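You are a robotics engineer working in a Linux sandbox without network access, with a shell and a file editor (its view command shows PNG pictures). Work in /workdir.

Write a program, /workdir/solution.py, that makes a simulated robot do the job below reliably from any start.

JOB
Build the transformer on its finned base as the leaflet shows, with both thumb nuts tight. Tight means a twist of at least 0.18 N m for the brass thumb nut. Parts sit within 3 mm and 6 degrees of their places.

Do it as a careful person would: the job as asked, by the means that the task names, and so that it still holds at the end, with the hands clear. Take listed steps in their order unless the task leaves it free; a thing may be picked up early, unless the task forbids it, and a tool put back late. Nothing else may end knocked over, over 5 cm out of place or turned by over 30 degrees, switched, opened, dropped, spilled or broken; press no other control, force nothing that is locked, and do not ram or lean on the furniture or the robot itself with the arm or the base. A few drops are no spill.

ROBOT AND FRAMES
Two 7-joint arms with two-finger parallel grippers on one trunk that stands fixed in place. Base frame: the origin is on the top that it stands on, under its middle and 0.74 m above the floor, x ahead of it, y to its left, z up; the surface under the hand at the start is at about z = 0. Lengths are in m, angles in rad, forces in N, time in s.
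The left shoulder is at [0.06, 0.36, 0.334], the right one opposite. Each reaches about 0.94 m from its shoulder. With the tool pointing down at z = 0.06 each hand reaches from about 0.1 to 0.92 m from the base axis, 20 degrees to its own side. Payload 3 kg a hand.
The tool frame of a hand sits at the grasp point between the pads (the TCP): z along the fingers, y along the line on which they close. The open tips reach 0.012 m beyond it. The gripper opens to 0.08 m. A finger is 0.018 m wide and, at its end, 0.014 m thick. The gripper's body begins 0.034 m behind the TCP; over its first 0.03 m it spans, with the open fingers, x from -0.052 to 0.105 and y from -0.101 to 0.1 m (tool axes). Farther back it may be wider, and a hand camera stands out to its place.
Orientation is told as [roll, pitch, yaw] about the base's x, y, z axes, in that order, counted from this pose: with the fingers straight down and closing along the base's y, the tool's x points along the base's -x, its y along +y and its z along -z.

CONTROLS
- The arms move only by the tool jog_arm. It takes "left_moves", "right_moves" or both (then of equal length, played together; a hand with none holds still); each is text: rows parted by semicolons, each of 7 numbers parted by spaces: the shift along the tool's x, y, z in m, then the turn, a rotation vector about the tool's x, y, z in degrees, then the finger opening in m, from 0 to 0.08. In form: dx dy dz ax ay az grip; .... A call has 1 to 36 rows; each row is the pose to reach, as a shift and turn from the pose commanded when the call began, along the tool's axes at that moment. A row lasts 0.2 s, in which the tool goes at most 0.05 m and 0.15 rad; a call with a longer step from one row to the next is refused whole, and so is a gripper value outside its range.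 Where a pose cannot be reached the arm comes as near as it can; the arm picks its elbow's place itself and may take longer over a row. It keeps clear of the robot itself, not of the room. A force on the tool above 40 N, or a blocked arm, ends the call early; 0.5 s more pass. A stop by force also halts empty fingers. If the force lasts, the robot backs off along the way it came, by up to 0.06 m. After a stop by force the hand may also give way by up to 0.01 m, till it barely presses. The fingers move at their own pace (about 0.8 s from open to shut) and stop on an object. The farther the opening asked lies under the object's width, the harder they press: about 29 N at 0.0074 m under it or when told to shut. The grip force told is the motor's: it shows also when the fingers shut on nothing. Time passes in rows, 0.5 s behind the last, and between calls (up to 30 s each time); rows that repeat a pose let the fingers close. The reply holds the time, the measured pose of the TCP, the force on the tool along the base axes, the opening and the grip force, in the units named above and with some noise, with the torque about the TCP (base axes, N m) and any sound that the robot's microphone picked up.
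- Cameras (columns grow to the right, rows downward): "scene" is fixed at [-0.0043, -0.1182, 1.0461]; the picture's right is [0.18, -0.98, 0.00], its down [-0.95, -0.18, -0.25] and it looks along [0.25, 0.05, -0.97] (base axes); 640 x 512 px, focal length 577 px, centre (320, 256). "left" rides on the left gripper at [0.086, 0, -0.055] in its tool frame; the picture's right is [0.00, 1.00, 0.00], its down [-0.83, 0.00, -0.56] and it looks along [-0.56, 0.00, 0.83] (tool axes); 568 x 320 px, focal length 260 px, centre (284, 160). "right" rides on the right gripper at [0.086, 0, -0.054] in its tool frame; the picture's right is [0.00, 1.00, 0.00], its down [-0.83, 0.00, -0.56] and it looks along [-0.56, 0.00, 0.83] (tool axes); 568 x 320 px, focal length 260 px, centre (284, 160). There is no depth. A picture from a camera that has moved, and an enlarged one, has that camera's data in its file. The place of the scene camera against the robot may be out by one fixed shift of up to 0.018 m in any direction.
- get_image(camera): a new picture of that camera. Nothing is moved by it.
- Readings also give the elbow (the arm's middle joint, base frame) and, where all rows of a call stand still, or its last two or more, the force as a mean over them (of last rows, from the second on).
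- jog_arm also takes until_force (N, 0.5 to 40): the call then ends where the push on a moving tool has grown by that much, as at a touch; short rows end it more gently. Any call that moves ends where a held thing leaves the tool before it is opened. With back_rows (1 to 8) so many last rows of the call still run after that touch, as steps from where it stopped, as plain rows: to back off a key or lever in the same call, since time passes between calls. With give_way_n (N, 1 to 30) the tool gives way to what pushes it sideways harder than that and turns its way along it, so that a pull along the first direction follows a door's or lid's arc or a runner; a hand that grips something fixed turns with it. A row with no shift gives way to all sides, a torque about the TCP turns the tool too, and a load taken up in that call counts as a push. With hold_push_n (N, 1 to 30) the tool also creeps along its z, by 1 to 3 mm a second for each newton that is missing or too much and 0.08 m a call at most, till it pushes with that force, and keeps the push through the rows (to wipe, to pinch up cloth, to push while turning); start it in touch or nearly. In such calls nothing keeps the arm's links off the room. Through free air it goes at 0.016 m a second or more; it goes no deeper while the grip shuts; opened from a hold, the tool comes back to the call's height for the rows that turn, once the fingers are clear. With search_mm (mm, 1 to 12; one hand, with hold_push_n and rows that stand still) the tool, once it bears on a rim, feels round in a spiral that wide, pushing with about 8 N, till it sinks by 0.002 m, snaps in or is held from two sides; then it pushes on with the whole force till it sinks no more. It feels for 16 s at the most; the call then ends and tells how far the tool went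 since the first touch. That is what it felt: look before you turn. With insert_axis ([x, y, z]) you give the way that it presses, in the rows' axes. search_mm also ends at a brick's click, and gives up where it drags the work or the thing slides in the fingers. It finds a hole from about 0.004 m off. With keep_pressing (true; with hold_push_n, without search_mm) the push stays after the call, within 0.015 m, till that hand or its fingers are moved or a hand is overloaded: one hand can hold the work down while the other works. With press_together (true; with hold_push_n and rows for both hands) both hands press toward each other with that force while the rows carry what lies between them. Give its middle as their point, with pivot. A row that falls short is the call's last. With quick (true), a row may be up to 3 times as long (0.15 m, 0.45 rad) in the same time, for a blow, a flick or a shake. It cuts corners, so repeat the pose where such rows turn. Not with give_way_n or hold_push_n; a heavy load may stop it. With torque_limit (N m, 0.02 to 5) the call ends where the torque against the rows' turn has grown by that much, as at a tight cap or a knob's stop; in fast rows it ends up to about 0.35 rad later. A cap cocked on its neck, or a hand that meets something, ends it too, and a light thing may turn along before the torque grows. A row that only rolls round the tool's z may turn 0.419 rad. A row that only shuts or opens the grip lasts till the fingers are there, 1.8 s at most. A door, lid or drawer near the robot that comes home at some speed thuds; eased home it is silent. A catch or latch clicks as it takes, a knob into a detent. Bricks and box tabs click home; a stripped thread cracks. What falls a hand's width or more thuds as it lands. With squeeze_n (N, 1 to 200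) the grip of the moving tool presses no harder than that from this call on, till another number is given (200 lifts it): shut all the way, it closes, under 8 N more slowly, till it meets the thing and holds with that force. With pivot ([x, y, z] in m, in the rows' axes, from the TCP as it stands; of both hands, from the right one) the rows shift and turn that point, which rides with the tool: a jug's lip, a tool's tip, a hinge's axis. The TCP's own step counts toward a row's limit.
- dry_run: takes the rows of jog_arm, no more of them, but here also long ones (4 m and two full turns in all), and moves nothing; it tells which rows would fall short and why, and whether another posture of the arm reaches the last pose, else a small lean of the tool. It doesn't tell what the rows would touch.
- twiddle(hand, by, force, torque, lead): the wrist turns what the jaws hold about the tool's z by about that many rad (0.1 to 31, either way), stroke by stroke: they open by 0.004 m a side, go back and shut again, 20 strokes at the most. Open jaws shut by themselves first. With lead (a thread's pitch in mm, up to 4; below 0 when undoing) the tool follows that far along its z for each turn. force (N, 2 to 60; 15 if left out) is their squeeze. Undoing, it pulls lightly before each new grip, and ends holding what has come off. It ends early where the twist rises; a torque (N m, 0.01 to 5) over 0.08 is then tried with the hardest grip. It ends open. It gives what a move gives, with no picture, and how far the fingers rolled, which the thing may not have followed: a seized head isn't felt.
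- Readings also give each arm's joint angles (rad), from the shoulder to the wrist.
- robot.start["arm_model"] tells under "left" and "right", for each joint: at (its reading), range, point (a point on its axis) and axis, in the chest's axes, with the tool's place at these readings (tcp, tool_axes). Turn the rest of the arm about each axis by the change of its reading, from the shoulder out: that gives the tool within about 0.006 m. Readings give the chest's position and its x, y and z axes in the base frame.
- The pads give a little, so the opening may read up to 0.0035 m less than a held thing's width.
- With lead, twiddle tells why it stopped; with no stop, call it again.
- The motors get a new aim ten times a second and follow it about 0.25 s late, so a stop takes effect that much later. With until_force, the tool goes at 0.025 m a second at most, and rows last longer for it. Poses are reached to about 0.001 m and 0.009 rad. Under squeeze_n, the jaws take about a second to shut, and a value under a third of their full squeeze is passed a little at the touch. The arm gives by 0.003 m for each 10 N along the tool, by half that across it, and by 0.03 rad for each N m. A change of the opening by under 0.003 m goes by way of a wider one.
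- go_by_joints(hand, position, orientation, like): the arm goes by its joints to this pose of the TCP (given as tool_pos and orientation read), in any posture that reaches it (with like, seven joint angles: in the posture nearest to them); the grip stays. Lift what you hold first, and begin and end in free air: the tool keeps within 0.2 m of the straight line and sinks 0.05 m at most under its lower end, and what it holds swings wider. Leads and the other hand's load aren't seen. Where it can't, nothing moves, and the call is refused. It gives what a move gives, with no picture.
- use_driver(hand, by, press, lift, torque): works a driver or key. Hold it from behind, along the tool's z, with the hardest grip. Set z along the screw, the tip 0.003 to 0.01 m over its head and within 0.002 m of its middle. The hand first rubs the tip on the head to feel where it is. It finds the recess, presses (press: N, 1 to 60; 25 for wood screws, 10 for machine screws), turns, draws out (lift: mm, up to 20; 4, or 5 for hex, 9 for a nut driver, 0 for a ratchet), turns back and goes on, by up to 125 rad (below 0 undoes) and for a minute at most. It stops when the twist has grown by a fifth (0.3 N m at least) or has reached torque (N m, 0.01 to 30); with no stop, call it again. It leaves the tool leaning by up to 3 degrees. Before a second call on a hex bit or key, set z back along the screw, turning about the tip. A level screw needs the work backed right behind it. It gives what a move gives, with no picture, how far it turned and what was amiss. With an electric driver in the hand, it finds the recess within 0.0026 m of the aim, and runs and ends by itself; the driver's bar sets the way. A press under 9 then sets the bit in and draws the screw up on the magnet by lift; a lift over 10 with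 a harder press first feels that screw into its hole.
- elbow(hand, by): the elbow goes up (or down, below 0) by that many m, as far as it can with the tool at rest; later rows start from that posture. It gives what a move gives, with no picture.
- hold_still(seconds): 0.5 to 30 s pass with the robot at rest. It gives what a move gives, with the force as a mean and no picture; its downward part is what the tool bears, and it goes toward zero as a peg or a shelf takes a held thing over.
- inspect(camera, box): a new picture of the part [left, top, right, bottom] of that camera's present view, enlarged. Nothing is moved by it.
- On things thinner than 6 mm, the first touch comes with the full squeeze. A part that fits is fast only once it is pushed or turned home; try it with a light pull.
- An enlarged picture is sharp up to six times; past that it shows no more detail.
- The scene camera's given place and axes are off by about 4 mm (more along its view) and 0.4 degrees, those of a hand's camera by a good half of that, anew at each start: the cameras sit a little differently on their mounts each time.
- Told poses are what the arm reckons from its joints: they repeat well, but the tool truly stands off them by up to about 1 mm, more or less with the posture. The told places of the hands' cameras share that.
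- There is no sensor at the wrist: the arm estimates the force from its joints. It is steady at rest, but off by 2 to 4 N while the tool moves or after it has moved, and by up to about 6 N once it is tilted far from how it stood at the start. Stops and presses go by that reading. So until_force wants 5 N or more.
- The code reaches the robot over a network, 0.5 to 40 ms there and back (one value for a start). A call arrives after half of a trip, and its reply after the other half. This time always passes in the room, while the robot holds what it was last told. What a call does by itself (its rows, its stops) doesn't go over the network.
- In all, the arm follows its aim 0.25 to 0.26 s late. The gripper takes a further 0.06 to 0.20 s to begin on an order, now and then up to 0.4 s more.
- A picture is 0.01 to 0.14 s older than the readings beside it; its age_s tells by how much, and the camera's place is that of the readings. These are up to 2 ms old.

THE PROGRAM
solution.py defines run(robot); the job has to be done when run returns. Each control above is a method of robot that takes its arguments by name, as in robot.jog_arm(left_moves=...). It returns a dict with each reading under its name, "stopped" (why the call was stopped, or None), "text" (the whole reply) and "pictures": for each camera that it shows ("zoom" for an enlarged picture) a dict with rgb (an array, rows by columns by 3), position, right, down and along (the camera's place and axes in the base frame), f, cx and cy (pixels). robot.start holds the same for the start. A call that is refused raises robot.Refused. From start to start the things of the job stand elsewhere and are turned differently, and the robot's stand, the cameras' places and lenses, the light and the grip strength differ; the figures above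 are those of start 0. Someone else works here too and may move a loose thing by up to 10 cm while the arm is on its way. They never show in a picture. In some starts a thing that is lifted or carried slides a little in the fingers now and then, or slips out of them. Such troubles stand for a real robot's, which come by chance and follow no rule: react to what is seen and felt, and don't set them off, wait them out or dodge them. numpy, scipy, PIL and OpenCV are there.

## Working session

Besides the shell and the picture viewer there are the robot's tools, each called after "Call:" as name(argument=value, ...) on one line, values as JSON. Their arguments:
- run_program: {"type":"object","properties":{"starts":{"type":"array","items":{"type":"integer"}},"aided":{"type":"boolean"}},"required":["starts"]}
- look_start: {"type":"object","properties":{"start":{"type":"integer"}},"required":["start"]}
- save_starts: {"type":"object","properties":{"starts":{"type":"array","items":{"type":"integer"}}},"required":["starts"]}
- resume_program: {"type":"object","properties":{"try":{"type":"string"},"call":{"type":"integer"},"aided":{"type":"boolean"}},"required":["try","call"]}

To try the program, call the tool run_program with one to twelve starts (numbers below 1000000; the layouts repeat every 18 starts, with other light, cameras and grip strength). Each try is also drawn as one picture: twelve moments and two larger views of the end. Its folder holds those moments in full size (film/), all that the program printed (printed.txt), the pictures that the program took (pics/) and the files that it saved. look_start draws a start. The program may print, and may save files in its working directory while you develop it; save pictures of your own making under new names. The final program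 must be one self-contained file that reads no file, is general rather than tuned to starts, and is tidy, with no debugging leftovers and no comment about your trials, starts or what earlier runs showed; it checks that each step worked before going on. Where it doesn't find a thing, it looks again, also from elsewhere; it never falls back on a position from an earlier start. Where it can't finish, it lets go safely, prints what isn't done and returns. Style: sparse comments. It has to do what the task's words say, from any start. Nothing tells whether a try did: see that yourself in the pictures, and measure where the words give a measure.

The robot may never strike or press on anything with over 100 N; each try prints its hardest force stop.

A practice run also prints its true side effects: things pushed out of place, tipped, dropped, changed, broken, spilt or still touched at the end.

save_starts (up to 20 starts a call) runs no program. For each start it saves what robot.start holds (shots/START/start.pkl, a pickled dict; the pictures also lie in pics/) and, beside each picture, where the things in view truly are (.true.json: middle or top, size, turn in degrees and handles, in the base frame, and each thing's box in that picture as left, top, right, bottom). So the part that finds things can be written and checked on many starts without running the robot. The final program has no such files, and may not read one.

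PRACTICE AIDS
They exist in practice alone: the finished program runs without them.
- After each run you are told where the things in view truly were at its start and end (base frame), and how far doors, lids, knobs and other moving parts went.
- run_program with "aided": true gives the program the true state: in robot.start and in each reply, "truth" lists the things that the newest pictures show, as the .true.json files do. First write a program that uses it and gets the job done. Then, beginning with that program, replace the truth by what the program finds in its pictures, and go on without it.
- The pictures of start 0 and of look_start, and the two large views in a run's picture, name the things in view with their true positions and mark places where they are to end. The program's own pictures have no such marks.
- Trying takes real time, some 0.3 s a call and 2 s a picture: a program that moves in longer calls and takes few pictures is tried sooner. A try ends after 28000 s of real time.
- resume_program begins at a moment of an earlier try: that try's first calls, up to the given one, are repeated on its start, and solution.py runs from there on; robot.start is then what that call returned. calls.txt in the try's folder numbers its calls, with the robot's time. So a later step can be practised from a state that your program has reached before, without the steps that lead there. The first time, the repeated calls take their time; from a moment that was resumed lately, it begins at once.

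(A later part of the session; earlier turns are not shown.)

```bash
cd /workdir; cat src/a_kin.py src/c_mot.py
```

```text
"""Builds the transformer: lower core, yellow coil, blue coil, upper core, clamp bar, two thumb nuts."""
from itertools import product

import cv2
import numpy as np
from scipy.linalg import block_diag
from scipy.spatial.transform import Rotation

PI = np.pi
UP = np.array([0.0, 0.0, 1.0])
TOOL_DOWN = np.diag([-1.0, 1.0, -1.0])
CAMERA_AT = np.array([0.0858, 0.0, -0.055])
CAMERA_AXES = np.array([[0, 1, 0], [-0.8271, 0, -0.5621], [-0.5621, 0, 0.8271]]).T


class Trouble(Exception):
    """A step that did not work out."""


# ---------------------------------------------------------------- geometry

def unit(v):
    return v / np.maximum(np.linalg.norm(v, axis=-1, keepdims=True), 1e-12)


def dot(a, b):
    return np.sum(a * b, axis=-1)


def turn(vector):
    return Rotation.from_rotvec(vector).as_matrix()


def pose(R=np.eye(3), p=(0, 0, 0)):
    T = np.eye(4)
    T[:3, :3], T[:3, 3] = R, p
    return T


def shift(x=0.0, y=0.0, z=0.0):
    return pose(p=(x, y, z))


def spin(x=0.0, y=0.0, z=0.0):
    return pose(turn([x, y, z]))


def flat(x, y, yaw, z=0.0):
    return pose(turn([0, 0, yaw]), (x, y, z))


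def inv(T):
    return pose(T[:3, :3].T, -T[:3, :3].T @ T[:3, 3])


def apply(T, points):
    return np.asarray(points) @ T[:3, :3].T + T[:3, 3]


def rotvec(T):
    return Rotation.from_matrix(T[:3, :3]).as_rotvec()


def alike(A, B, angle):
    """Whether two poses differ by less than about an angle, and by as many times 0.1 m."""
    return np.abs((A - B) * [1, 1, 1, 10]).max() < angle


def righting(v):
    """The rotation vector that sets a direction upright."""
    return unit(np.cross(v, UP)) * np.arccos(np.clip(v[2], -1, 1))


def tool_pose(point, yaw, pitch=0.0, roll=0.0):
    """Tool at a point. A positive pitch raises the camera's side; roll leans it along the closing line."""
    return pose(turn([0, 0, yaw]) @ TOOL_DOWN, point) @ spin(y=pitch) @ spin(x=roll)


def box(T, lo, hi):
    lo, hi = np.array(lo, float), np.array(hi, float)
    return T @ shift(*(lo + hi) / 2), (hi - lo) / 2


def moved(T, boxes):
    return [(T @ S, half) for S, half in boxes]


def box_distance(points, boxes):
    frames, halves = (np.array(column) for column in zip(*boxes))
    axes = frames[:, :3, :3].transpose(2, 0, 1)
    d = np.abs(axes @ np.reshape(points, (-1, 3)).T - dot(axes, frames[:, :3, 3])[..., None]) - halves.T[..., None]
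    distance = np.sqrt((np.maximum(d, 0) ** 2).sum(0)) + np.minimum(d.max(0), 0)
    return distance.min(0).reshape(np.shape(points)[:-1])


# ---------------------------------------------------------------- arm model

UPPER_ARM, FOREARM, ELBOW_OFFSET, WRIST_OFFSET, HAND_LENGTH = 0.316, 0.384, 0.0825, 0.088, 0.207
LINKS = [(0, 0, 0), (0, 0, -1), (0, UPPER_ARM, 1), (ELBOW_OFFSET, 0, 1), (-ELBOW_OFFSET, FOREARM, -1),
         (0, 0, 1), (WRIST_OFFSET, 0, 1)]
# link (-1 is the foot), centre and radius
ARM_BALLS = np.array([
    (-1, 0, 0, -.32, .078), (-1, 0, 0, -.28, .068), (-1, 0, 0, -.23, .062), (-1, -.08, .04, -.31, .06),
    (-1, -.08, -.04, -.31, .06), (-1, -.07, 0, -.26, .06),
    (0, 0, 0, -.17, .058), (0, 0, -.005, -.12, .058), (0, 0, -.045, -.07, .056), (0, 0, -.075, 0, .058),
    (0, 0, -.025, 0, .06),
    (1, 0, 0, .025, .06), (1, 0, 0, .075, .058), (1, 0, -.07, .045, .056), (1, 0, -.12, 0, .057), (1, 0, -.17, 0, .057),
    (2, 0, 0, -.1, .058), (2, .035, .02, -.05, .055), (2, .08, .06, 0, .054), (2, .08, .02, 0, .054),
    (3, 0, 0, .02, .054), (3, 0, 0, .06, .054), (3, -.05, .04, .025, .055), (3, -.08, .095, 0, .056),
    (4, 0, 0, -.23, .055), (4, 0, .045, -.18, .045), (4, 0, .075, -.13, .032), (4, 0, .087, -.08, .032),
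    (4, 0, .082, 0, .05), (4, 0, .03, 0, .05),
    (5, 0, 0, .0, .05), (5, .045, 0, 0, .045), (5, .088, .038, 0, .046), (5, .088, -.015, 0, .046),
    (6, 0, 0, .07, .046)])
ARM_LINK = ARM_BALLS[:, 0].astype(int)
HAND_BALLS = np.array(
    [(0, y, -.054, .022) for y in np.linspace(-.081, .081, 9)]
    + [(0, y, -.085, .026) for y in np.linspace(-.076, .076, 7)]
    + [(-.04, y, z, .014) for y in (-.007, .007) for z in (-.055, -.072)]
    + [(.045, 0, -.082, .012), (.065, 0, -.073, .012), (.092, 0, -.06, .023)])


def hand_balls(opening):
    """The gripper as balls (x, y, z, radius) in the tool's frame; the last twelve are the fingers."""
    half = opening / 2
    fingers = [(x, s * (half + y), z, r) for s in (-1, 1) for x in (-.003, .003)
               for y, z, r in ((.007, -.008, .008), (.007, .005, .007), (.017, -.024, .009))]
    return np.vstack([HAND_BALLS, fingers])


class Kinematics:
    def __init__(self, start, side):
        model = start['arm_model'][side]
        self.mirror = 1.0 if side == 'right' else -1.0
        self.shoulder = np.array(start['chest position']) + model['point'][1]
        self.low, self.high = np.array(model['range']).T
        self.sign = np.array([self.mirror, 1, self.mirror, -1, self.mirror, -1, self.mirror])
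        self.zero = np.array([0, 0, 0, 0, 0, PI, 0])

    def frames(self, q):
        """Axes and origins of the foot, the seven links and the tool, for rows of joint readings."""
        angles = np.atleast_2d(q) * self.sign + self.zero
        n = len(angles)
        x, y, z = (np.tile(e, (n, 1)) for e in np.eye(3))
        p = np.tile(self.shoulder, (n, 1))
        axes, origins = [np.stack([x, y, z], -1)], [p]
        for (a, d, twist), angle in zip(LINKS, angles.T):
            p = p + a * x
            if twist:
                y, z = twist * z, -twist * y
            c, s = np.cos(angle)[:, None], np.sin(angle)[:, None]
            x, y = c * x + s * y, c * y - s * x
            p = p + d * z
            axes.append(np.stack([x, y, z], -1))
            origins.append(p)
        axes.append(np.stack([-x, -y, z], -1))
        origins.append(p + HAND_LENGTH * z)
        return np.stack(axes, 1), np.stack(origins, 1)

    def tool(self, q):
        R, p = self.frames(q)
        return pose(R[0, -1], p[0, -1])

    def balls(self, q, carried):
        """Centres and radii of the arm's balls, followed by the given ones that ride with the tool."""
        R, p = self.frames(q)
        link = np.r_[ARM_LINK + 1, np.full(len(carried), 8)]
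        local = np.vstack([ARM_BALLS[:, 1:], carried])
        return np.einsum('nbij,bj->nbi', R[:, link], local[:, :3]) + p[:, link], local[:, 3]

    def postures(self, T, count=72):
        """Joint readings that give the pose, sampled over the last joint's range."""
        last = np.linspace(self.low[6] + .03, self.high[6] - .03, count) * self.mirror
        x6 = -np.cos(last)[:, None] * T[:3, 0] + np.sin(last)[:, None] * T[:3, 1]
        z6 = np.cross(T[:3, 2], x6)
        reach = T[:3, 3] - HAND_LENGTH * T[:3, 2] - WRIST_OFFSET * x6 - self.shoulder
        distance, w = np.linalg.norm(reach, axis=1), unit(reach)
        e = ELBOW_OFFSET
        a, b = UPPER_ARM * FOREARM - e * e, -e * (UPPER_ARM + FOREARM)
        found = []
        with np.errstate(invalid='ignore', divide='ignore'):
            bend = (distance ** 2 - UPPER_ARM ** 2 - FOREARM ** 2 - 2 * e * e) / (2 * np.hypot(a, b))
            q4 = np.arctan2(b, a) - np.arccos(bend)
            c, s = np.cos(q4)[:, None], np.sin(q4)[:, None]
            wx = (e - e * c - FOREARM * s) / distance[:, None]
            wz = (UPPER_ARM - e * s + FOREARM * c) / distance[:, None]
            along = dot(w, z6)[:, None]
            e1 = unit(z6 - along * w)
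            k = (c * wz - s * wx) / (s * wz + c * wx) * along / np.sqrt(1 - along ** 2)
            for swing in (1, -1):
                n = k * e1 + swing * np.sqrt(1 - k * k) * np.cross(w, e1)
                x3, z3 = wx * w + wz * n, wz * w - wx * n
                x4, z5 = c * x3 + s * z3, c * z3 - s * x3
                x5 = np.cross(z5, z6)
                q5 = np.arctan2(-dot(x5, np.cross(x4, z5)), dot(x5, x4))
                q6 = np.arctan2(dot(x6, z5), dot(x6, x5))
                for lean in (1, -1):
                    q1, q2 = np.arctan2(lean * z3[:, 1], lean * z3[:, 0]), lean * np.arccos(z3[:, 2])
                    x2 = np.c_[np.cos(q1) * np.cos(q2), np.sin(q1) * np.cos(q2), -np.sin(q2)]
                    q3 = np.arctan2(x3[:, 1] * np.cos(q1) - x3[:, 0] * np.sin(q1), dot(x3, x2))
                    found.append(np.c_[q1, q2, q3, q4, q5, (q6 + 1) % (2 * PI) - 1, last])
            q = (np.vstack(found) - self.zero) * self.sign
            return q[self.slack(q) > .025]

    def rolled(self, q, angle):
        return q + angle * self.mirror * np.eye(7)[6]

    def slack(self, q):
        return np.minimum(q - self.low, self.high - q).min(-1)


POLE = [box(np.eye(4), (-.022, -.022, 0), (.022, .022, 1.0))]
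POST_FOOT = [box(spin(z=k * PI / 3), (-.048, -.028, 0), (.048, .028, .07)) for k in range(3)]
POST_FOOT.append(box(np.eye(4), (-.11, -.027, .074), (.08, .027, .102)))
POST = POST_FOOT + POLE
BEHIND_POST = [box(np.eye(4), (-1, -.01, 0), (0, .01, 1.0)), box(np.eye(4), (-1, -.2, .98), (.08, .06, 2))]


def ball_gap(a, ra, b, rb):
    d2 = dot(a, a)[..., :, None] + dot(b, b)[..., None, :] - 2 * a @ np.swapaxes(b, -1, -2)
    return (np.sqrt(np.maximum(d2, 0)) - ra[:, None] - rb).min((-1, -2))


def body_gap(centres, radii, other):
    """Spare distance of an arm (rows of balls) from itself, the post and the other arm."""
    link = np.r_[ARM_LINK, np.full(len(radii) - len(ARM_LINK), 7)]
    forearm = np.zeros(len(link), bool)
    forearm[np.flatnonzero(link == 4)[:3]] = True
    pairs = [(link >= 4, link == -1, .033), (link >= 4, link == 0, .03), (link >= 5, link == 1, .028),
             (link == 7, forearm, .025)]
    gaps = [ball_gap(centres[:, a], radii[a], centres[:, b], radii[b]) - margin for a, b, margin in pairs]
    moving = link >= 1
    gaps.append((box_distance(centres[:, moving], POST + BEHIND_POST) - radii[moving]).min(1) - .004)
    column = np.arange(len(other[1])) < np.searchsorted(ARM_LINK, 1)
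    gaps.append(ball_gap(centres[:, moving], radii[moving], other[0], other[1] + np.where(column, .034, .047)))
    return np.min(gaps, 0)


# ---------------------------------------------------------------- motion

OPEN = 0.08
PARK = np.array([-1.3, -0.3, 0.0, 2.05, 0.0, 1.6, 0.0])
EASY = np.array([0.0, 0.0, 0.0, 2.1, 0.0, 1.0, -0.8])
TRAVEL_GAP, TRAVEL_HEIGHT, TRAVEL_FOLD, LEAST_WRIST_BEND = 0.025, 0.125, 2.8, 0.2
HOP = np.array([.8, .8, .8, .8, 1, 1, 2])
NOTHING = np.zeros((0, 4))


class Arm:
    """One arm with its gripper and camera. The cell tells it what stands in the room."""

    def __init__(self, cell, side):
        self.cell, self.side = cell, side
        self.kin = Kinematics(cell.robot.start, side)
        self.nominal_mount = pose(Rotation.from_matrix(CAMERA_AXES).as_matrix(), CAMERA_AT)
        self.mount, self.calibrated = self.nominal_mount, False
        self.grip, self.load, self.in_hand = OPEN, None, None
        self.random, self.unreached = np.random.default_rng(1), []
        self.read(cell.robot.start)

    @property
    def other(self):
        return next(arm for arm in self.cell.arms if arm is not self)

    @property
    def busy(self):
        return np.abs(self.q - PARK)[1:].max() > .3

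    def read(self, reply):
        side = self.side
        self.T = pose(Rotation.from_euler('xyz', reply[side + '_orientation']).as_matrix() @ TOOL_DOWN, reply[side + '_tool_pos'])
        self.q = np.array(reply[side + '_joint angles'])
        self.width, self.squeeze = reply[side + '_gripper_width'], reply[side + '_finger_force']

    def act(self, control, **arguments):
        reply = getattr(self.cell.robot, control)(**arguments)
        for arm in self.cell.arms:
            arm.read(reply)
        return reply

    # ---- clearance

    def carried(self):
        load = NOTHING if self.load is None else self.load.shape.balls(self.in_hand)
        return np.vstack([hand_balls(self.width), load])

    def bulk(self, q=None):
        centres, radii = self.kin.balls(self.q if q is None else q, self.carried())
        return centres[0], radii

    def gaps(self, q, boxes, carried, other):
        """For rows of joint angles: the distance to the things in the room, the height, and the spare distance to the robot."""
        centres, radii = self.kin.balls(q, carried)
        first = np.searchsorted(ARM_LINK, 2)
        outer, r = centres[:, first:], radii[first:]
        return np.c_[(box_distance(outer, boxes) - r).min(1), (outer[..., 2] - r).min(1), body_gap(centres, radii, other)]

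    def postures(self, poses, boxes):
        """Clear postures at the first pose from which the arm can jog through the others, with their ease."""
        other = self.other.bulk(self.other.parking(poses[-1]))
        start = q = ease = None
        for T in poses:
            found = self.kin.postures(T)
            if q is not None and len(found):
                *tilt, roll = rotvec(inv(last) @ T)
                apart = np.abs(found[None] - self.kin.rolled(q, roll)[:, None]).max(2)
                near = apart.min(1) < .15 + 4 * np.linalg.norm(T[:3, 3] - last[:3, 3]) + 1.5 * np.linalg.norm(tilt) + .3 * abs(roll)
                found, start, ease = found[apart.argmin(1)[near]], start[near], ease[near]
            if not len(found):
                return np.zeros((0, 7)), np.zeros(0)
            centres, radii = self.kin.balls(found, hand_balls(.05))
            links = slice(np.searchsorted(ARM_LINK, 2), len(ARM_LINK))
            room = np.minimum(box_distance(centres[:, links], boxes), centres[:, links, 2]) - radii[links]
            spare = np.minimum(body_gap(centres, radii, other), room.min(1) - .02)
            here = np.minimum(np.minimum(spare / .025, self.kin.slack(found) / .3), 1)
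            here *= .1 if any(alike(T, missed, .3) for missed in self.unreached) else 1
            fold = TRAVEL_FOLD if q is None else np.where(np.abs(found[:, 2]) < .8, 2.92, 2.82)
            here[(found[:, 3] > fold) | (found[:, 3] < .6) | (found[:, 5] < LEAST_WRIST_BEND)] = -1
            start, ease = (found, here) if q is None else (start, np.minimum(ease, here))
            q, start, ease, last = found[ease > 0], start[ease > 0], ease[ease > 0], T
            if not len(q):
                break
        return start, ease

    def posture(self, poses):
        q, ease = self.postures(poses, self.cell.obstacles())
        if not len(q):
            return None
        return q[np.argmax(ease - .06 * np.linalg.norm(q - EASY, axis=1) - .06 * np.linalg.norm(q - self.q, axis=1))]

    def roll_room(self):
        """How far back and ahead the open hand can roll."""
        q = self.kin.rolled(self.q, np.arange(-58, 59)[:, None] * .1)
        gaps = self.gaps(q, self.cell.furniture(), hand_balls(.04), self.other.bulk())[:, ::2] - [.012, 0]
        gaps -= np.minimum(gaps.max(0) - .002, 0)
        slack = np.minimum(q - self.kin.low, self.kin.high - q)[:, 6]
        spare = np.minimum(gaps.min(1), (slack - .2) * .05)
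        room = []
        for way in (-1, 1):
            passable = np.cumprod(spare[58::way] > min(spare[58], 0) - .003)
            room.append(way * .1 * max(np.flatnonzero(passable * spare[58::way] > 0), default=0))
        return room

    # ---- long moves, by the joints

    def route(self, goal):
        """Joint angles that lead round everything to a goal, found by growing a tree of free moves from each end."""
        boxes, carried, other = self.cell.obstacles(), self.carried(), self.other.bulk()
        ends, wanted = np.array([self.q, goal]), np.array([TRAVEL_GAP, TRAVEL_HEIGHT, .01])
        lacking, tips = np.minimum(self.gaps(ends, boxes, carried, other) - wanted, 0), self.kin.frames(ends)[1][:, -1]

        def free_share(a, b):
            q = np.linspace(a, b, int(np.abs(b - a).max() / .04) + 3)
            near = np.clip(1.8 - np.linalg.norm(self.kin.frames(q)[1][:, -1:] - tips, axis=2) / .15, 0, 1)
            least = wanted + (near[..., None] * lacking).min(1) - .002
            return np.cumprod((self.gaps(q, boxes, carried, other) >= least).all(1)).mean()

        if free_share(*ends) == 1:
            return [goal]
        low, high = self.kin.low + .12, self.kin.high - .12
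        low[3], high[3], low[5] = .7, TRAVEL_FOLD - .05, LEAST_WRIST_BEND + .1
        trees = [[[end]] for end in ends]
        for k in range(1500):
            centre = self.q + np.clip(self.random.uniform(-.5, 1.5), 0, 1) * (goal - self.q)
            target = np.clip(centre + self.random.normal(0, self.random.uniform(.2, min(.6 + k / 200, 1.6)), 7), low, high)
            for tree in trees[::(-1) ** k]:
                path = tree[np.argmin(np.linalg.norm(np.array([path[-1] for path in tree]) - target, axis=1))]
                share = free_share(path[-1], target)
                if share < 1:
                    target = path[-1] + .7 * share * (target - path[-1])
                    if np.abs(target - path[-1]).max() < .08:
                        break
                tree.append(path + [target])
            else:
                if share == 1:
                    return self.pull_taut(trees[0][-1] + trees[1][-1][-2::-1], free_share)[1:]
        raise Trouble(f'no clear way for the {self.side} arm')

    def pull_taut(self, path, free_share):
        for _ in range(25 * (len(path) - 2)):
            i = self.random.integers(1, len(path) - 1)
            a, b = path[i - 1], path[i + 1]
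            q = path[i] + self.random.uniform(0, 1, 7) ** 2 * ((a + b) / 2 - path[i])
            if len(path) > 3 and free_share(a, b) == 1:
                del path[i]
            elif free_share(a, q) == 1 and free_share(q, b) == 1:
                path[i] = q
        return path

    def travel(self, goal):
        """Follows a route in short hops, and plans anew if the arm takes another posture on the way."""
        for _ in range(3):
            nodes = [self.q, *self.route(goal)]
            stops = [q for a, b in zip(nodes, nodes[1:]) for q in np.linspace(a, b, int(np.max(np.abs(b - a) / HOP)) + 2)[1:]]
            for q in stops[:-1]:
                self.hop(q)
                if np.abs(self.q - q).max() > .35:
                    break
            else:
                return self.hop(goal)
        raise Trouble(f'the {self.side} arm strays from its way')

    def hop(self, q):
        T = self.kin.tool(q)
        angles = Rotation.from_matrix(T[:3, :3] @ TOOL_DOWN).as_euler('xyz')
        try:
            self.expect_free(self.act('go_by_joints', hand=self.side, position=T[:3, 3].tolist(),
                                      orientation=angles.tolist(), like=q.tolist()))
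        except self.cell.robot.Refused:
            for between in np.linspace(self.q, q, 4)[1:]:
                self.move(self.kin.tool(between), .045, .02)

    def parking(self, T):
        """The posture that leaves the other hand the most room at a pose: the shoulder is narrowest from behind."""
        x, y, _ = min(apply(T, [(0, 0, 0), (0, 0, -HAND_LENGTH)]) - self.kin.shoulder, key=lambda v: np.hypot(*v[:2]))
        if np.hypot(x, y) < .33:
            return np.r_[np.clip(np.arctan2(self.kin.mirror * y, x) - PI, -2.7, PARK[0]), PARK[1:]]
        return PARK if self.busy else self.q

    def park(self, q=PARK):
        if np.abs(self.q - q).max() > .15:
            self.travel(q)

    def go(self, poses):
        """Goes to the first pose, in a posture that suits the others too."""
        q = self.posture(poses)
        if q is None:
            raise Trouble(f'a pose is beyond the {self.side} arm')
        self.other.park(self.other.parking(poses[-1]))
        self.travel(q)

    def gets_to(self, T):
        try:
            self.go([T])
        except Trouble:
            return False
        return True

    # ---- short moves, in straight lines

    def rows(self, target, pace):
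        change = inv(self.T) @ target
        step = np.r_[change[:3, 3], rotvec(change)]
        count = int(np.clip(np.ceil(max(np.linalg.norm(step[:3]) / pace, np.linalg.norm(step[3:]) / .13)), 1, 35))
        step[3:] = np.degrees(step[3:])
        return '; '.join(' '.join('%.5f' % v for v in (*step * min(k / count, 1), self.grip)) for k in range(1, count + 2))

    def jog(self, target, pace=.03, **options):
        return self.act('jog_arm', **{self.side + '_moves': self.rows(target, pace)}, **options)

    def move(self, target, pace=.03, tolerance=.003):
        for _ in range(2):
            self.expect_free(self.jog(target, pace))
            if np.linalg.norm(self.T[:3, 3] - target[:3, 3]) < tolerance:
                return
        self.unreached.append(target)
        raise Trouble(f'the {self.side} arm fell short')

    def feel_to(self, target):
        """Goes gently to a pose; a touch at the very end is only the table, and the hand eases off it."""
        touched = self.jog(target, .004, until_force=8)['stopped']
        if np.linalg.norm(self.T[:3, 3] - target[:3, 3]) > .0035:
            raise Trouble(f'the {self.side} hand did not get there')
        if touched:
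            self.jog(shift(z=.0015) @ self.T)

    def roll(self, angle, advance=0.0):
        """Turns the hand about its own axis and advances it along that; tells the twist against the turn."""
        shares = np.linspace(0, 1, int(abs(angle) / .4) + 2)[1:]
        rows = ['0 0 %.5f 0 0 %.3f %.5f' % (advance * s, np.degrees(angle) * s, self.grip) for s in shares]
        reply = self.act('jog_arm', **{self.side + '_moves': '; '.join(rows)})
        self.expect_free(reply)
        return -self.T[:3, 2] @ reply[self.side + '_wrist_torque']

    def press(self, force, rows, **options):
        still = '; '.join(['0 0 0 0 0 0 %.5f' % self.grip] * rows)
        return self.act('jog_arm', **{self.side + '_moves': still}, hold_push_n=force, **options)

    def expect_free(self, reply):
        if reply['stopped']:
            raise Trouble(f'the {self.side} arm was stopped: {reply["stopped"]}')

    def set_grip(self, opening, **options):
        self.grip = float(np.clip(opening, 0, OPEN))
        return self.jog(self.T, **options)

    # ---- the camera

    def view(self, points=None):
        """A picture from this hand, enlarged round some points if any are given."""
        width, height, f = self.cell.lens[self.side]
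        zoom = 1
        if points is not None:
            q = apply(inv(self.T @ self.mount), points)
            uv = np.clip(f * q[:, :2] / np.maximum(q[:, 2:], .01) + [width / 2, height / 2], 0, [width, height])
            zoom = np.clip(np.min([width, height] / (np.ptp(uv, axis=0) + 4)), 1, 6)
        if zoom < 1.15:
            picture = self.cell.robot.get_image(camera=self.side)['pictures'][self.side]
        else:
            half = np.array([width, height]) / zoom / 2
            middle = np.clip((uv.min(0) + uv.max(0)) / 2, half, [width, height] - half)
            corners = [int(round(v)) for v in (*(middle - half), *(middle + half))]
            picture = self.cell.robot.inspect(camera=self.side, box=corners)['pictures']['zoom']
        axes = np.c_[picture['right'], picture['down'], picture['along']] @ self.nominal_mount[:3, :3].T
        holder = pose(Rotation.from_matrix(axes).as_matrix(), self.T[:3, 3])
        return View(picture, holder, self.mount, finger_boxes(holder, self.width))
```

```bash
cd /workdir; cat src/b_vis.py src/d_find.py
```

```text
# ---------------------------------------------------------------- the parts

PLATE_TOP, FRAME_TOP, STUD_TOP, STUDS = 0.026, 0.0327, 0.109, (0.047, -0.047)
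CORE_HEIGHT, YOKE = 0.0325, 0.0099
NUT_HEIGHT, COLLAR, THREAD = 0.016, 0.005, 0.001
EYE, OVER, ON_SIDE, ON_END = np.eye(4), spin(x=PI), spin(x=PI / 2), spin(y=PI / 2)
SIGNS = np.array([(x, y, z) for x in (-1, 1) for y in (-1, 1) for z in (-1, 1)])


def ring(outer, inner, z0, z1):
    (a, b), (c, d) = outer, inner
    return [((-a, -b, z0), (a, -d, z1)), ((-a, d, z0), (a, b, z1)), ((-a, -d, z0), (-c, d, z1)), ((c, -d, z0), (a, d, z1))]


def block_edges(blocks, hidden=(), chamfer=0.0, bevelled=()):
    """Edge points of some blocks as rows: point, direction, the normals of the two faces, chamfer."""
    solids, rows = [box(EYE, lo, hi) for lo, hi in (*blocks, *hidden)], []
    for lo, hi in np.array(blocks):
        for along, i, j in ((0, 1, 2), (1, 0, 2), (2, 0, 1)):
            count = int((hi[along] - lo[along]) / .002)
            for si, sj in ((-1, -1), (-1, 1), (1, -1), (1, 1)):
                t, n1, n2 = np.eye(3)[along], si * np.eye(3)[i], sj * np.eye(3)[j]
                p = np.tile(np.where(n1 + n2 > 0, hi, lo), (count, 1))
                p[:, along] = np.linspace(lo[along], hi[along], 2 * count + 1)[1::2]
                free = np.minimum(*(box_distance(p + 2e-4 * side, solids) for side in (n1 - n2, n2 - n1))) > 0
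                bevel = chamfer * np.isin(p[:, 2], bevelled)
                rows.append(np.c_[p, np.tile(np.r_[t, n1, n2], (count, 1)), bevel][free])
    return np.vstack(rows)


def rim_edges(x, y, z, chamfer=0.0):
    rows = block_edges([((-x, -y, z - .001), (x, y, z))], (), chamfer, [z])
    return rows[rows[:, 2] == z]


def circle_edges(x, z, radius, outward, face):
    a = np.linspace(0, 2 * PI, int(max(14, radius * 6000)), endpoint=False)
    out = np.c_[np.cos(a), np.sin(a), 0 * a]
    return np.c_[out * radius + [x, 0, z], np.cross(UP, out), out * outward, out * 0 + UP * face, 0 * a]


class Shape:
    """A part as blocks, edges and upright rods, with its origin in the middle of its underside."""

    def __init__(self, name, colour, blocks, edges, rods=(), rests=(), folds=2, reversible=False):
        self.name, self.colour, self.edges, self.rods, self.round = name, colour, np.vstack(edges), rods, folds > 2
        self.solids = [box(EYE, lo, hi) for lo, hi in blocks]
        self.points = np.vstack([apply(T, SIGNS * half) for T, half in self.solids])
        low, high = self.points.min(0), self.points.max(0)
        self.middle, self.size = (low + high) / 2, high - low
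        self.corners = self.middle + SIGNS * self.size / 2
        self.balance = np.average([T[:3, 3] for T, _ in self.solids], 0, [half.prod() for _, half in self.solids])
        self.painted = self.solids
        centred = shift(*-self.middle)
        self.rests = [self.grounded(R @ centred) for R in (EYE, *rests)]
        self.symmetries = [inv(centred) @ spin(z=2 * PI * k / folds) @ R @ centred
                           for R in (EYE, OVER)[:1 + reversible] for k in range(folds)]

    def grounded(self, T):
        return shift(z=-apply(T, self.points)[:, 2].min()) @ T

    def outline(self, eye):
        """Points, directions and vagueness of the edges that face an eye given in the part's own frame."""
        p, t, n1, n2, chamfer = np.split(self.edges, [3, 6, 9, 12], axis=1)
        a, b = dot(eye - p, n1)[:, None], dot(eye - p, n2)[:, None]
        both = (a > 0) & (b > 0)
        p = p - chamfer * np.where(both, (n1 + n2) / 2, np.where((a > 0) == (a + b > 0), n1, n2))
        facing = ((a > 0) | (b > 0))[:, 0]
        points, directions, vague = [p[facing]], [t[facing]], (.7 * chamfer * both)[facing, 0]
        for x, radius, z0, z1 in self.rods:
            offset = (eye - [x, 0, 0]) * [1, 1, 0]
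            k = min(radius / max(np.linalg.norm(offset), 1e-6), 1.0)
            z = np.arange(z0, z1, .002)[:, None] * UP
            for side in (-1, 1):
                points.append(z + [x, 0, 0] + radius * (k * unit(offset) + side * np.sqrt(1 - k * k) * np.cross(UP, unit(offset))))
                directions.append(z * 0 + UP)
        points = np.vstack(points)
        return points, np.vstack(directions), np.pad(vague, (0, len(points) - len(vague)))

    def boxes(self, T):
        return moved(T, self.solids)

    def hull(self, T):
        return T @ shift(*self.middle), self.size / 2

    def balls(self, T):
        counts = np.ceil(self.size / .018).astype(int)
        steps = self.size / counts
        centres = self.middle - self.size / 2 + (np.array(list(np.ndindex(*counts))) + .5) * steps
        return np.c_[apply(T, centres), np.full(len(centres), np.linalg.norm(steps) / 2.4)]


def core_shape():
    legs = ((-.03257, -.0225), (-.0098, .0098), (.0225, .03257))
    blocks = [((-.03257, -.0135, 0), (.03257, .0135, YOKE))] + [((a, -.0135, YOKE), (b, .0135, CORE_HEIGHT)) for a, b in legs]
    return Shape('core', 'grey', blocks, [block_edges(blocks, (), .001, [CORE_HEIGHT])], rests=(OVER, ON_SIDE, ON_END))


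def coil_shape(colour, height):
    flange, hole, thick = (.02157, .0262), (.0102, .0139), .0012
    flanges = ring(flange, hole, height - thick, height) + ring(flange, hole, 0, thick)
    winding = ring((.0205, .025), hole, thick, height - thick)
    return Shape(colour + ' coil', colour, flanges + winding, [block_edges(flanges, winding)], rests=(ON_SIDE, ON_END), reversible=True)


def bar_shape():
    blocks = [((-.059, -.01, 0), (.059, .01, .01))]
    holes = [circle_edges(x, z, .0037, -1, face) for x in STUDS for z, face in ((0, -1), (.01, 1))]
    return Shape('clamp bar', 'red', blocks, [block_edges(blocks, (), .0008, [0, .01])] + holes, rests=(ON_SIDE,), reversible=True)


def nut_shape():
    blocks = [((-x, -y, z0), (x, y, z1)) for x, y, z0, z1 in (
        (.009, .009, COLLAR, NUT_HEIGHT), (.013, .004, COLLAR + .001, .0145), (.004, .013, COLLAR + .001, .0145),
        (.0053, .0053, 0, COLLAR), (.007, .0027, 0, COLLAR), (.0027, .007, 0, COLLAR))]
    circles = [circle_edges(0, z, radius, 0, face) for z, radius, face in (
        (NUT_HEIGHT, .0118, 1), (NUT_HEIGHT, .0032, 1), (COLLAR, .0118, -1), (0, .0075, -1), (0, .0032, -1))]
    return Shape('nut', 'brass', blocks, circles, [(0, .013, .007, .015)], (OVER, ON_SIDE, spin(x=.75)), folds=12)


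def base_shape():
    blocks = ([((-.069, -.044, 0), (.069, .044, PLATE_TOP))] + ring((.036, .017), (.0329, .0139), PLATE_TOP, FRAME_TOP)
              + [((x - .0019, -.0019, PLATE_TOP), (x + .0019, .0019, STUD_TOP)) for x in STUDS])
    edges = [rim_edges(.07, .0448, PLATE_TOP, .0014), rim_edges(.036, .017, PLATE_TOP), rim_edges(.036, .017, FRAME_TOP),
             rim_edges(.0329, .0139, PLATE_TOP)] + [circle_edges(x, STUD_TOP, .0021, 0, 1) for x in STUDS]
    shape = Shape('base', 'any', blocks, edges, [(x, *rod) for x in STUDS for rod in ((.0028, .036, .092), (.003, .094, .108))])
    shape.painted = [box(EYE, (-.07, -.045, PLATE_TOP - .003), (.07, .045, PLATE_TOP))]
    return shape


CORE, YELLOW, BLUE = core_shape(), coil_shape('yellow', .017), coil_shape('blue', .027)
BAR, NUT, BASE = bar_shape(), nut_shape(), base_shape()


# ---------------------------------------------------------------- vision

def finger_boxes(T, opening):
    half = opening / 2
    spans = (((-.0105, half - .001, -.01), (.0105, half + .0155, .0135)), ((-.012, half + .002, -.04), (.012, half + .028, -.006)))
    return [box(T @ spin(z=a), lo, hi) for a in (0, PI) for lo, hi in spans]


def blocked(points, eye, boxes):
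    hit = np.zeros(len(points), bool)
    for T, half in boxes:
        p = (points - T[:3, 3]) @ T[:3, :3]
        d = (eye - T[:3, 3]) @ T[:3, :3] - p
        d[np.abs(d) < 1e-12] = 1e-12
        half = np.maximum(half - 1.5e-4, 0)
        a, b = (-half - p) / d, (half - p) / d
        enter, leave = np.minimum(a, b).max(1), np.maximum(a, b).min(1)
        hit |= (leave > np.maximum(enter, .0015 / np.linalg.norm(d, axis=1))) & (enter < 1)
    return hit


class View:
    """A picture with the pose of the tool that carries its camera (or of a fixed camera) and that camera's mount."""

    def __init__(self, picture, holder, mount=EYE, screens=()):
        self.rgb = picture['rgb']
        self.image = cv2.GaussianBlur(self.rgb.astype(np.float32), (0, 0), .7)
        self.light = cv2.GaussianBlur(255 * (self.rgb.astype(np.float32) / 255) ** 2.2, (0, 0), .7)
        self.f, self.centre = picture['f'], np.array([picture['cx'], picture['cy']]) - .5
        self.holder, self.camera, self.screens = holder, holder @ mount, list(screens)
        self.limit = np.array(self.rgb.shape[1::-1]) - 1

    @property
    def eye(self):
        return self.camera[:3, 3]

    def project(self, points, camera=None):
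        camera = self.camera if camera is None else camera
        q = (points - camera[:3, 3]) @ camera[:3, :3]
        return self.centre + self.f * q[..., :2] / np.maximum(q[..., 2:], 1e-3)

    def inside(self, uv, border=2):
        return ((uv > border) & (uv < self.limit - border)).all(-1)

    def ground(self, uv, z):
        """Where the rays through pixels meet the level z."""
        q = (np.asarray(uv) - self.centre) / self.f
        rays = np.concatenate([q, np.ones_like(q[..., :1])], -1) @ self.camera[:3, :3].T
        return self.eye + rays * (z - self.eye[2]) / np.minimum(rays[..., 2:], -1e-3)

    def pixels_per_m(self, point):
        return self.f / max((point - self.eye) @ self.camera[:3, 2], .02)

    def edges(self, shape, T, screens=()):
        """The part's edge points that this view shows: own coordinates, pixels, normals and vagueness."""
        p, t, vague = shape.outline(apply(inv(T), self.eye))
        world = apply(T, p)
        uv = self.project(world)
        along = self.project(apply(T, p + 1e-4 * t)) - uv
        keep = self.inside(uv) & (np.linalg.norm(along, axis=1) > 2.5e-5 * self.pixels_per_m(T[:3, 3]))
        keep[keep] = ~blocked(world[keep], self.eye, shape.boxes(T) + list(screens) + self.screens)
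        along = unit(along[keep])
        return p[keep], uv[keep], np.c_[-along[:, 1], along[:, 0]], vague[keep]

    def find_edges(self, uv, normals, reach):
        """Offsets along the normals to the likeliest edge within reach (pixels), and its strength."""
        most = np.max(reach)
        step = max(.5, most / 14)
        image = self.light if step <= .7 else cv2.GaussianBlur(self.light, (0, 0), step * .8)
        s = np.arange(-np.ceil(most / step) - 2, np.ceil(most / step) + 2.5) * step
        profile = 0
        for k in (-3, 0, 3):
            g = (uv + k * step * normals[:, ::-1] * [1, -1])[:, None] + s[:, None] * normals[:, None]
            profile = profile + cv2.remap(image, g.astype(np.float32), None, cv2.INTER_LINEAR, borderMode=cv2.BORDER_REPLICATE) / 3
        slope = np.linalg.norm(profile[:, 2:] - profile[:, :-2], axis=2)
        slope *= (100 / (profile.mean((1, 2))[:, None] + 4)) ** .7
        middle, s = slope[:, 1:-1], s[2:-2]
        peak = (middle >= slope[:, :-2]) & (middle > slope[:, 2:])
        far = np.abs(s) / np.reshape(reach, (-1, 1))
        merit = peak * (far < 1.1) * (np.minimum(middle, 22) + .08 * middle) * np.exp(-far ** 2)
        i, k = np.arange(len(uv)), merit.argmax(1)
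        a, b, c = slope[i, k], slope[i, k + 1], slope[i, k + 2]
        return s[k] + step * np.clip(.5 * (a - c) / np.minimum(a - 2 * b + c, -1e-6), -1, 1), b * (merit.max(1) > 0)


def nudge(T, d, centre=np.zeros(3)):
    """The pose shifted by d[:3] and turned by d[3:] about a point, all in its own axes."""
    R = turn(d[3:6])
    return T @ pose(R, d[:3] + centre - R @ centre)


def play(shifts, turns, axes=EYE):
    """The stiffness of a pose that is known to so much along and about some axes, for a part that has the given pose in them."""
    return block_diag(*(axes[:3, :3].T * np.broadcast_to(s, 3) ** -2.0 @ axes[:3, :3] for s in (shifts, turns)))


def fit(views, shape, T, stiffness, screens=(), reach=.003, riders=()):
    """Fits a part's pose to the edges in some views; twelve rows of stiffness free the camera's mount too.

    Screens are boxes that hide edges, and so are riders, which are given in the part's own frame.
    Returns the pose, the share of the edge points that the pictures bear out, and the mount's change.
    """
    prior, x, free = T, np.zeros(12), len(stiffness)
    cameras = [v.camera for v in views]
    for scale in (1, .7, .5, .35, .25, .18, .12, .1, .1):
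        data, agree = [], []
        for view, camera in zip(views, cameras):
            view.camera = nudge(camera, x[6:])
            now = nudge(prior, x, shape.middle)
            p, uv, normals, vague = view.edges(shape, now, [*screens, *moved(now, riders)])
            if len(p) < 12:
                continue
            density = view.pixels_per_m(T[:3, 3])
            span = max(2.0, max(scale * reach, .0004) * density)
            offset, strength = view.find_edges(uv, normals, span + vague * density)
            weight = np.clip((strength - 3) / 12, 0, 1) * min(1, 60 / len(p))
            data.append((view, camera, p, uv + offset[:, None] * normals, normals, weight, max(.35, span / 5) + 2 * vague * density))
            agree.append((strength > 4.5) & (np.abs(offset) < max(.9, .0003 * density) + vague * density))
        if not data:
            share = 0.0
            break
        share = np.concatenate(agree).mean()

        def misses(y):
            P = nudge(prior, y, shape.middle)
            return np.concatenate([dot(v.project(apply(P, p), nudge(c, y[6:])) - uv, n) / s for v, c, p, uv, n, _, s in data])

        weight = np.concatenate([d[5] for d in data])
        r = misses(x)
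        J = np.array([misses(x + 1e-6 * e) - r for e in np.eye(12)[:free]]).T / 1e-6
        step = np.zeros(free)
        for _ in range(6):
            w = weight / (1 + (r + J @ step) ** 2)
            step = -np.linalg.solve(J.T @ (w[:, None] * J) + stiffness, J.T @ (w * r) + stiffness @ x[:free])
        x[:free] += step
    for view, camera in zip(views, cameras):
        view.camera = camera
    return nudge(prior, x, shape.middle), share, nudge(EYE, x[6:])


# ---------------------------------------------------------------- finding things on the table

LEAFLET_WIDTH, LEAFLET_DEPTH, LEAFLET_HEIGHT, LEAFLET_SLOPE = 0.42, 0.193, 0.265, PI / 3
DUCT_DEPTH, DUCT_BOTTOM = 0.03, 0.08


def leaflet_boxes(T):
    """The leaflet's frame has its origin in the middle of its front foot, and x pointing under it."""
    half, length = LEAFLET_WIDTH / 2, LEAFLET_HEIGHT / np.sin(LEAFLET_SLOPE)
    return [box(T @ spin(y=-LEAFLET_SLOPE), (0, -half, -.004), (length, half, 0)),
            box(T, (0, -half, 0), (LEAFLET_DEPTH, half, .003)),
            box(T, (.14, -half, 0), (LEAFLET_DEPTH, half, .24)), box(T, (.07, -half, 0), (.14, half, .12))]


def draw(mask, view, boxes, origin=0.0, scale=1.0):
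    for T, half in boxes:
        uv = (view.project(apply(T, SIGNS * half)) - origin) * scale
        cv2.fillConvexPoly(mask, cv2.convexHull(np.clip(uv * 16, -1e6, 1e6).astype(np.int32)), 1, shift=4)
    return mask


def hidden_mask(view, boxes, balls):
    mask = draw(np.zeros(view.rgb.shape[:2], np.uint8), view, view.screens + list(boxes))
    for centre, radius in zip(*balls):
        if (centre - view.eye) @ view.camera[:3, 2] > radius + .02:
            across = unit(np.cross(centre - view.eye, view.camera[:3, 0]))
            a = np.linspace(0, 2 * PI, 16)[:, None]
            rim = centre + radius * (np.cos(a) * across + np.sin(a) * unit(np.cross(centre - view.eye, across)))
            cv2.fillConvexPoly(mask, cv2.convexHull(np.clip(view.project(rim), -1e5, 1e5).astype(np.int32)), 1)
    return cv2.dilate(mask, np.ones((5, 5))) > 0


def colour_masks(view):
    """Which pixels differ from the teal table, and in what way."""
    red, green, blue = np.log(view.image + 8).transpose(2, 0, 1)
    teal, cool = green - red, blue - green
    table = (teal > .25) & (cool < .1)
    level, cast, light = (np.median(c[table]) for c in (teal, cool, green)) if table.mean() > .1 else (.6, -.06, 5.0)
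    masks = {'blue': cool > cast + .17, 'red': teal < -.5}
    masks['any'] = (teal < .42 * level) | masks['blue'] | (cool < cast - .25)
    masks['yellow'] = (cool < cast - .22) & ~masks['red']
    plain = masks['any'] & (np.abs(cool - cast) < .17) & (teal > -.25)
    masks['grey'] = plain & (green < light + .1)
    masks['brass'] = masks['yellow'] | (plain & (green > light + .2))
    return masks


def sample(view, values, points):
    """The values of a picture at some points of the room; NaN where the view does not show them."""
    values = np.where(view.hidden, np.nan, values).astype(np.float32)
    return cv2.remap(values, view.project(points).astype(np.float32), None, cv2.INTER_LINEAR, borderValue=np.nan)


def find_leaflet(views):
    """Looks for a straight front foot of the leaflet's width, with table before it and beside it."""
    along = np.linspace(-1, 1, 22)[:, None] * [0, LEAFLET_WIDTH / 2 - .003, 0]
    slope = np.array([np.cos(LEAFLET_SLOPE), 0, np.sin(LEAFLET_SLOPE)])
    beside = [(0, s * (LEAFLET_WIDTH / 2 + d), 0) for s in (-1, 1) for d in (.005, .012, .025)]
    points = np.vstack([along + .007 * slope, along + .03 * slope, along - [.005, 0, 0], along - [.02, 0, 0], beside])
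    sign = np.r_[np.ones(44), -np.ones(50)]
    best, score = np.array([.5, .05, 0]), 0
    for span, step in (((.2, .42, .6), (.012, .03, .06)), ((.02, .04, .08), (.004, .008, .016)), ((.005, .01, .02), (.001, .002, .005))):
        grid = np.stack(np.meshgrid(*(b + np.arange(-s, s + d / 2, d) for b, s, d in zip(best, span, step))), -1).reshape(-1, 3)
        c, s = np.cos(grid[:, 2:]), np.sin(grid[:, 2:])
        world = np.stack([grid[:, :1] + c * points[:, 0] - s * points[:, 1], grid[:, 1:2] + s * points[:, 0] + c * points[:, 1],
                          0 * c + points[:, 2]], -1)
        votes = np.nansum([sample(view, 2 * view.colours['any'] - 1, world) for view in views], 0)
        scores = (np.tanh(votes) * sign).mean(1)
        best, score = grid[scores >= scores.max() - .002].mean(0), scores.max()
    return flat(*best) if score > .7 else None


def find_wall(views, leaflet):
    """How far ahead the back panel stands: where the table is seen to end, and no nearer than the leaflet's back."""
    rear = max(apply(leaflet, (LEAFLET_DEPTH, s * LEAFLET_WIDTH / 2, 0))[0] for s in (-1, 1))
    grid = np.stack(np.meshgrid(rear + np.arange(-.02, .25, .002), np.arange(-.7, .7, .01), [0], indexing='ij'), -1)[:, :, 0]
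    votes = 0
    for view in views:
        view.hidden |= hidden_mask(view, leaflet_boxes(leaflet), ((), ()))
        red, green, _ = np.log(view.image + 8).transpose(2, 0, 1)
        for d in np.array([(.004, 0, 0), (.02, 0, 0)]):
            fall = sample(view, green - red, grid - d) - sample(view, green - red, grid + d)
            votes = votes + np.nansum(np.clip(fall * 5 - .5, 0, 1), 1)
    return grid[np.argmax(votes > .85 * votes.max()), 0, 0] + .003 if votes.max() > 40 else rear + DUCT_DEPTH / 2


def spots(view, shape, explained):
    """Where blobs of the part's colour and of about its size lie on the table."""
    mask = (view.colours[shape.colour] & ~view.hidden & ~explained).astype(np.uint8)
    _, _, stats, centres = cv2.connectedComponentsWithStats(cv2.morphologyEx(mask, cv2.MORPH_OPEN, np.ones((2, 2))))
    found = []
    for area, centre in zip(stats[1:, 4], centres[1:]):
        point = view.ground(centre, min(shape.size[2], .03))
        ratio = area / view.pixels_per_m(point) ** 2 / (shape.size[0] * shape.size[1])
        if .2 < ratio < 5 and -.15 < point[0] < .75 and abs(point[1]) < .7:
            found.append((abs(np.log(ratio)), point))
    return [point for _, point in sorted(found, key=lambda f: f[0])]


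def is_level(T):
    return np.abs(T[2, :3]).max() > .997


def lying(T):
    """How far a part that lies at rest may be from a guess."""
    return play((.01, .01, .001), (.003, .003, .15), T) if is_level(T) else play((.01, .01, .004), .15, T)


def level(shape, T):
    """The pose set quite level, if it nearly is."""
    axis = T[:3, np.argmax(np.abs(T[2, :3]))]
    return nudge(T, np.r_[0, 0, 0, righting(axis * np.sign(axis[2])) @ T[:3, :3]], shape.middle) if is_level(T) else T


def silhouettes(view, shape, rest, spot, riders):
    """The poses near a spot whose outlines best cover the part's colour, with how well they do."""
    paint = np.where(view.colours[shape.colour], 1, np.where(view.colours['any'], .2, -1)) * ~view.hidden
    extent = np.linalg.norm(shape.size)
    scale = min(1.5, 44 / (extent * view.pixels_per_m(spot)))
    origin = view.project(spot)
    paint = cv2.GaussianBlur(paint.astype(np.float32), (0, 0), .4 / scale)
    window = cv2.warpAffine(paint, np.c_[np.eye(2) * scale, 56 - origin * scale], (113, 113))
    found = []
    for yaw in [0] if shape.round and abs(rest[2, 2]) > .99 else np.arange(0, 2 * PI, PI / 24):
        boxes = moved(flat(*spot[:2], yaw) @ rest, [*shape.painted, *riders])
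        mask = draw(np.zeros((81, 81), np.uint8), view, boxes, origin - 40 / scale, scale)
        _, cover, _, corner = cv2.minMaxLoc(cv2.matchTemplate(window, mask.astype(np.float32), cv2.TM_CCORR))
        x, y, _ = view.ground(origin + (np.array(corner) - 16) / scale, spot[2])
        found.append((cover, cover / max(mask.sum(), 1), flat(x, y, yaw) @ rest))
    return sorted(found, key=lambda f: -f[0])


def nearest_turn(shape, T, other):
    """Of the poses that look the same, the one that is turned most like another."""
    return min((T @ S for S in shape.symmetries), key=lambda P: np.linalg.norm(rotvec(inv(P) @ other)))


def same_pose(shape, A, B, distance, angle):
    if np.linalg.norm(apply(A, shape.middle) - apply(B, shape.middle)) > distance:
        return False
    if shape.round:
        return A[:3, 2] @ B[:3, 2] > np.cos(angle)
    return np.linalg.norm(rotvec(inv(nearest_turn(shape, A, B)) @ B)) < angle


def recognise(view, shape, spot, screens=(), riders=()):
    """The pose in which the part best explains the picture round a spot, or None."""
    best, most = None, 0
    guesses = [silhouettes(view, shape, rest, spot, riders) for rest in shape.rests]
    widest = max(g[0][0] for g in guesses)
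    for ranked in guesses:
        tried = []
        for cover, filled, T in ranked[:12]:
            if cover < .8 * widest or filled < .4 or len(tried) > 1 or any(same_pose(shape, T, other, .01, .5) for other in tried):
                continue
            tried.append(T)
            T, share, _ = fit([view], shape, T, lying(T), screens, max(.004, shape.size.max() / 20), riders)
            cells = view.edges(shape, T, screens)[1] / view.pixels_per_m(spot) / .003
            aloft = (T - shape.grounded(T))[2, 3]
            merit = len(np.unique(cells.round(), axis=0)) * (share - .4) * cover / (1 + (aloft / .008) ** 2)
            if merit > most and share > .6:
                best, most = T, merit
    return best
```

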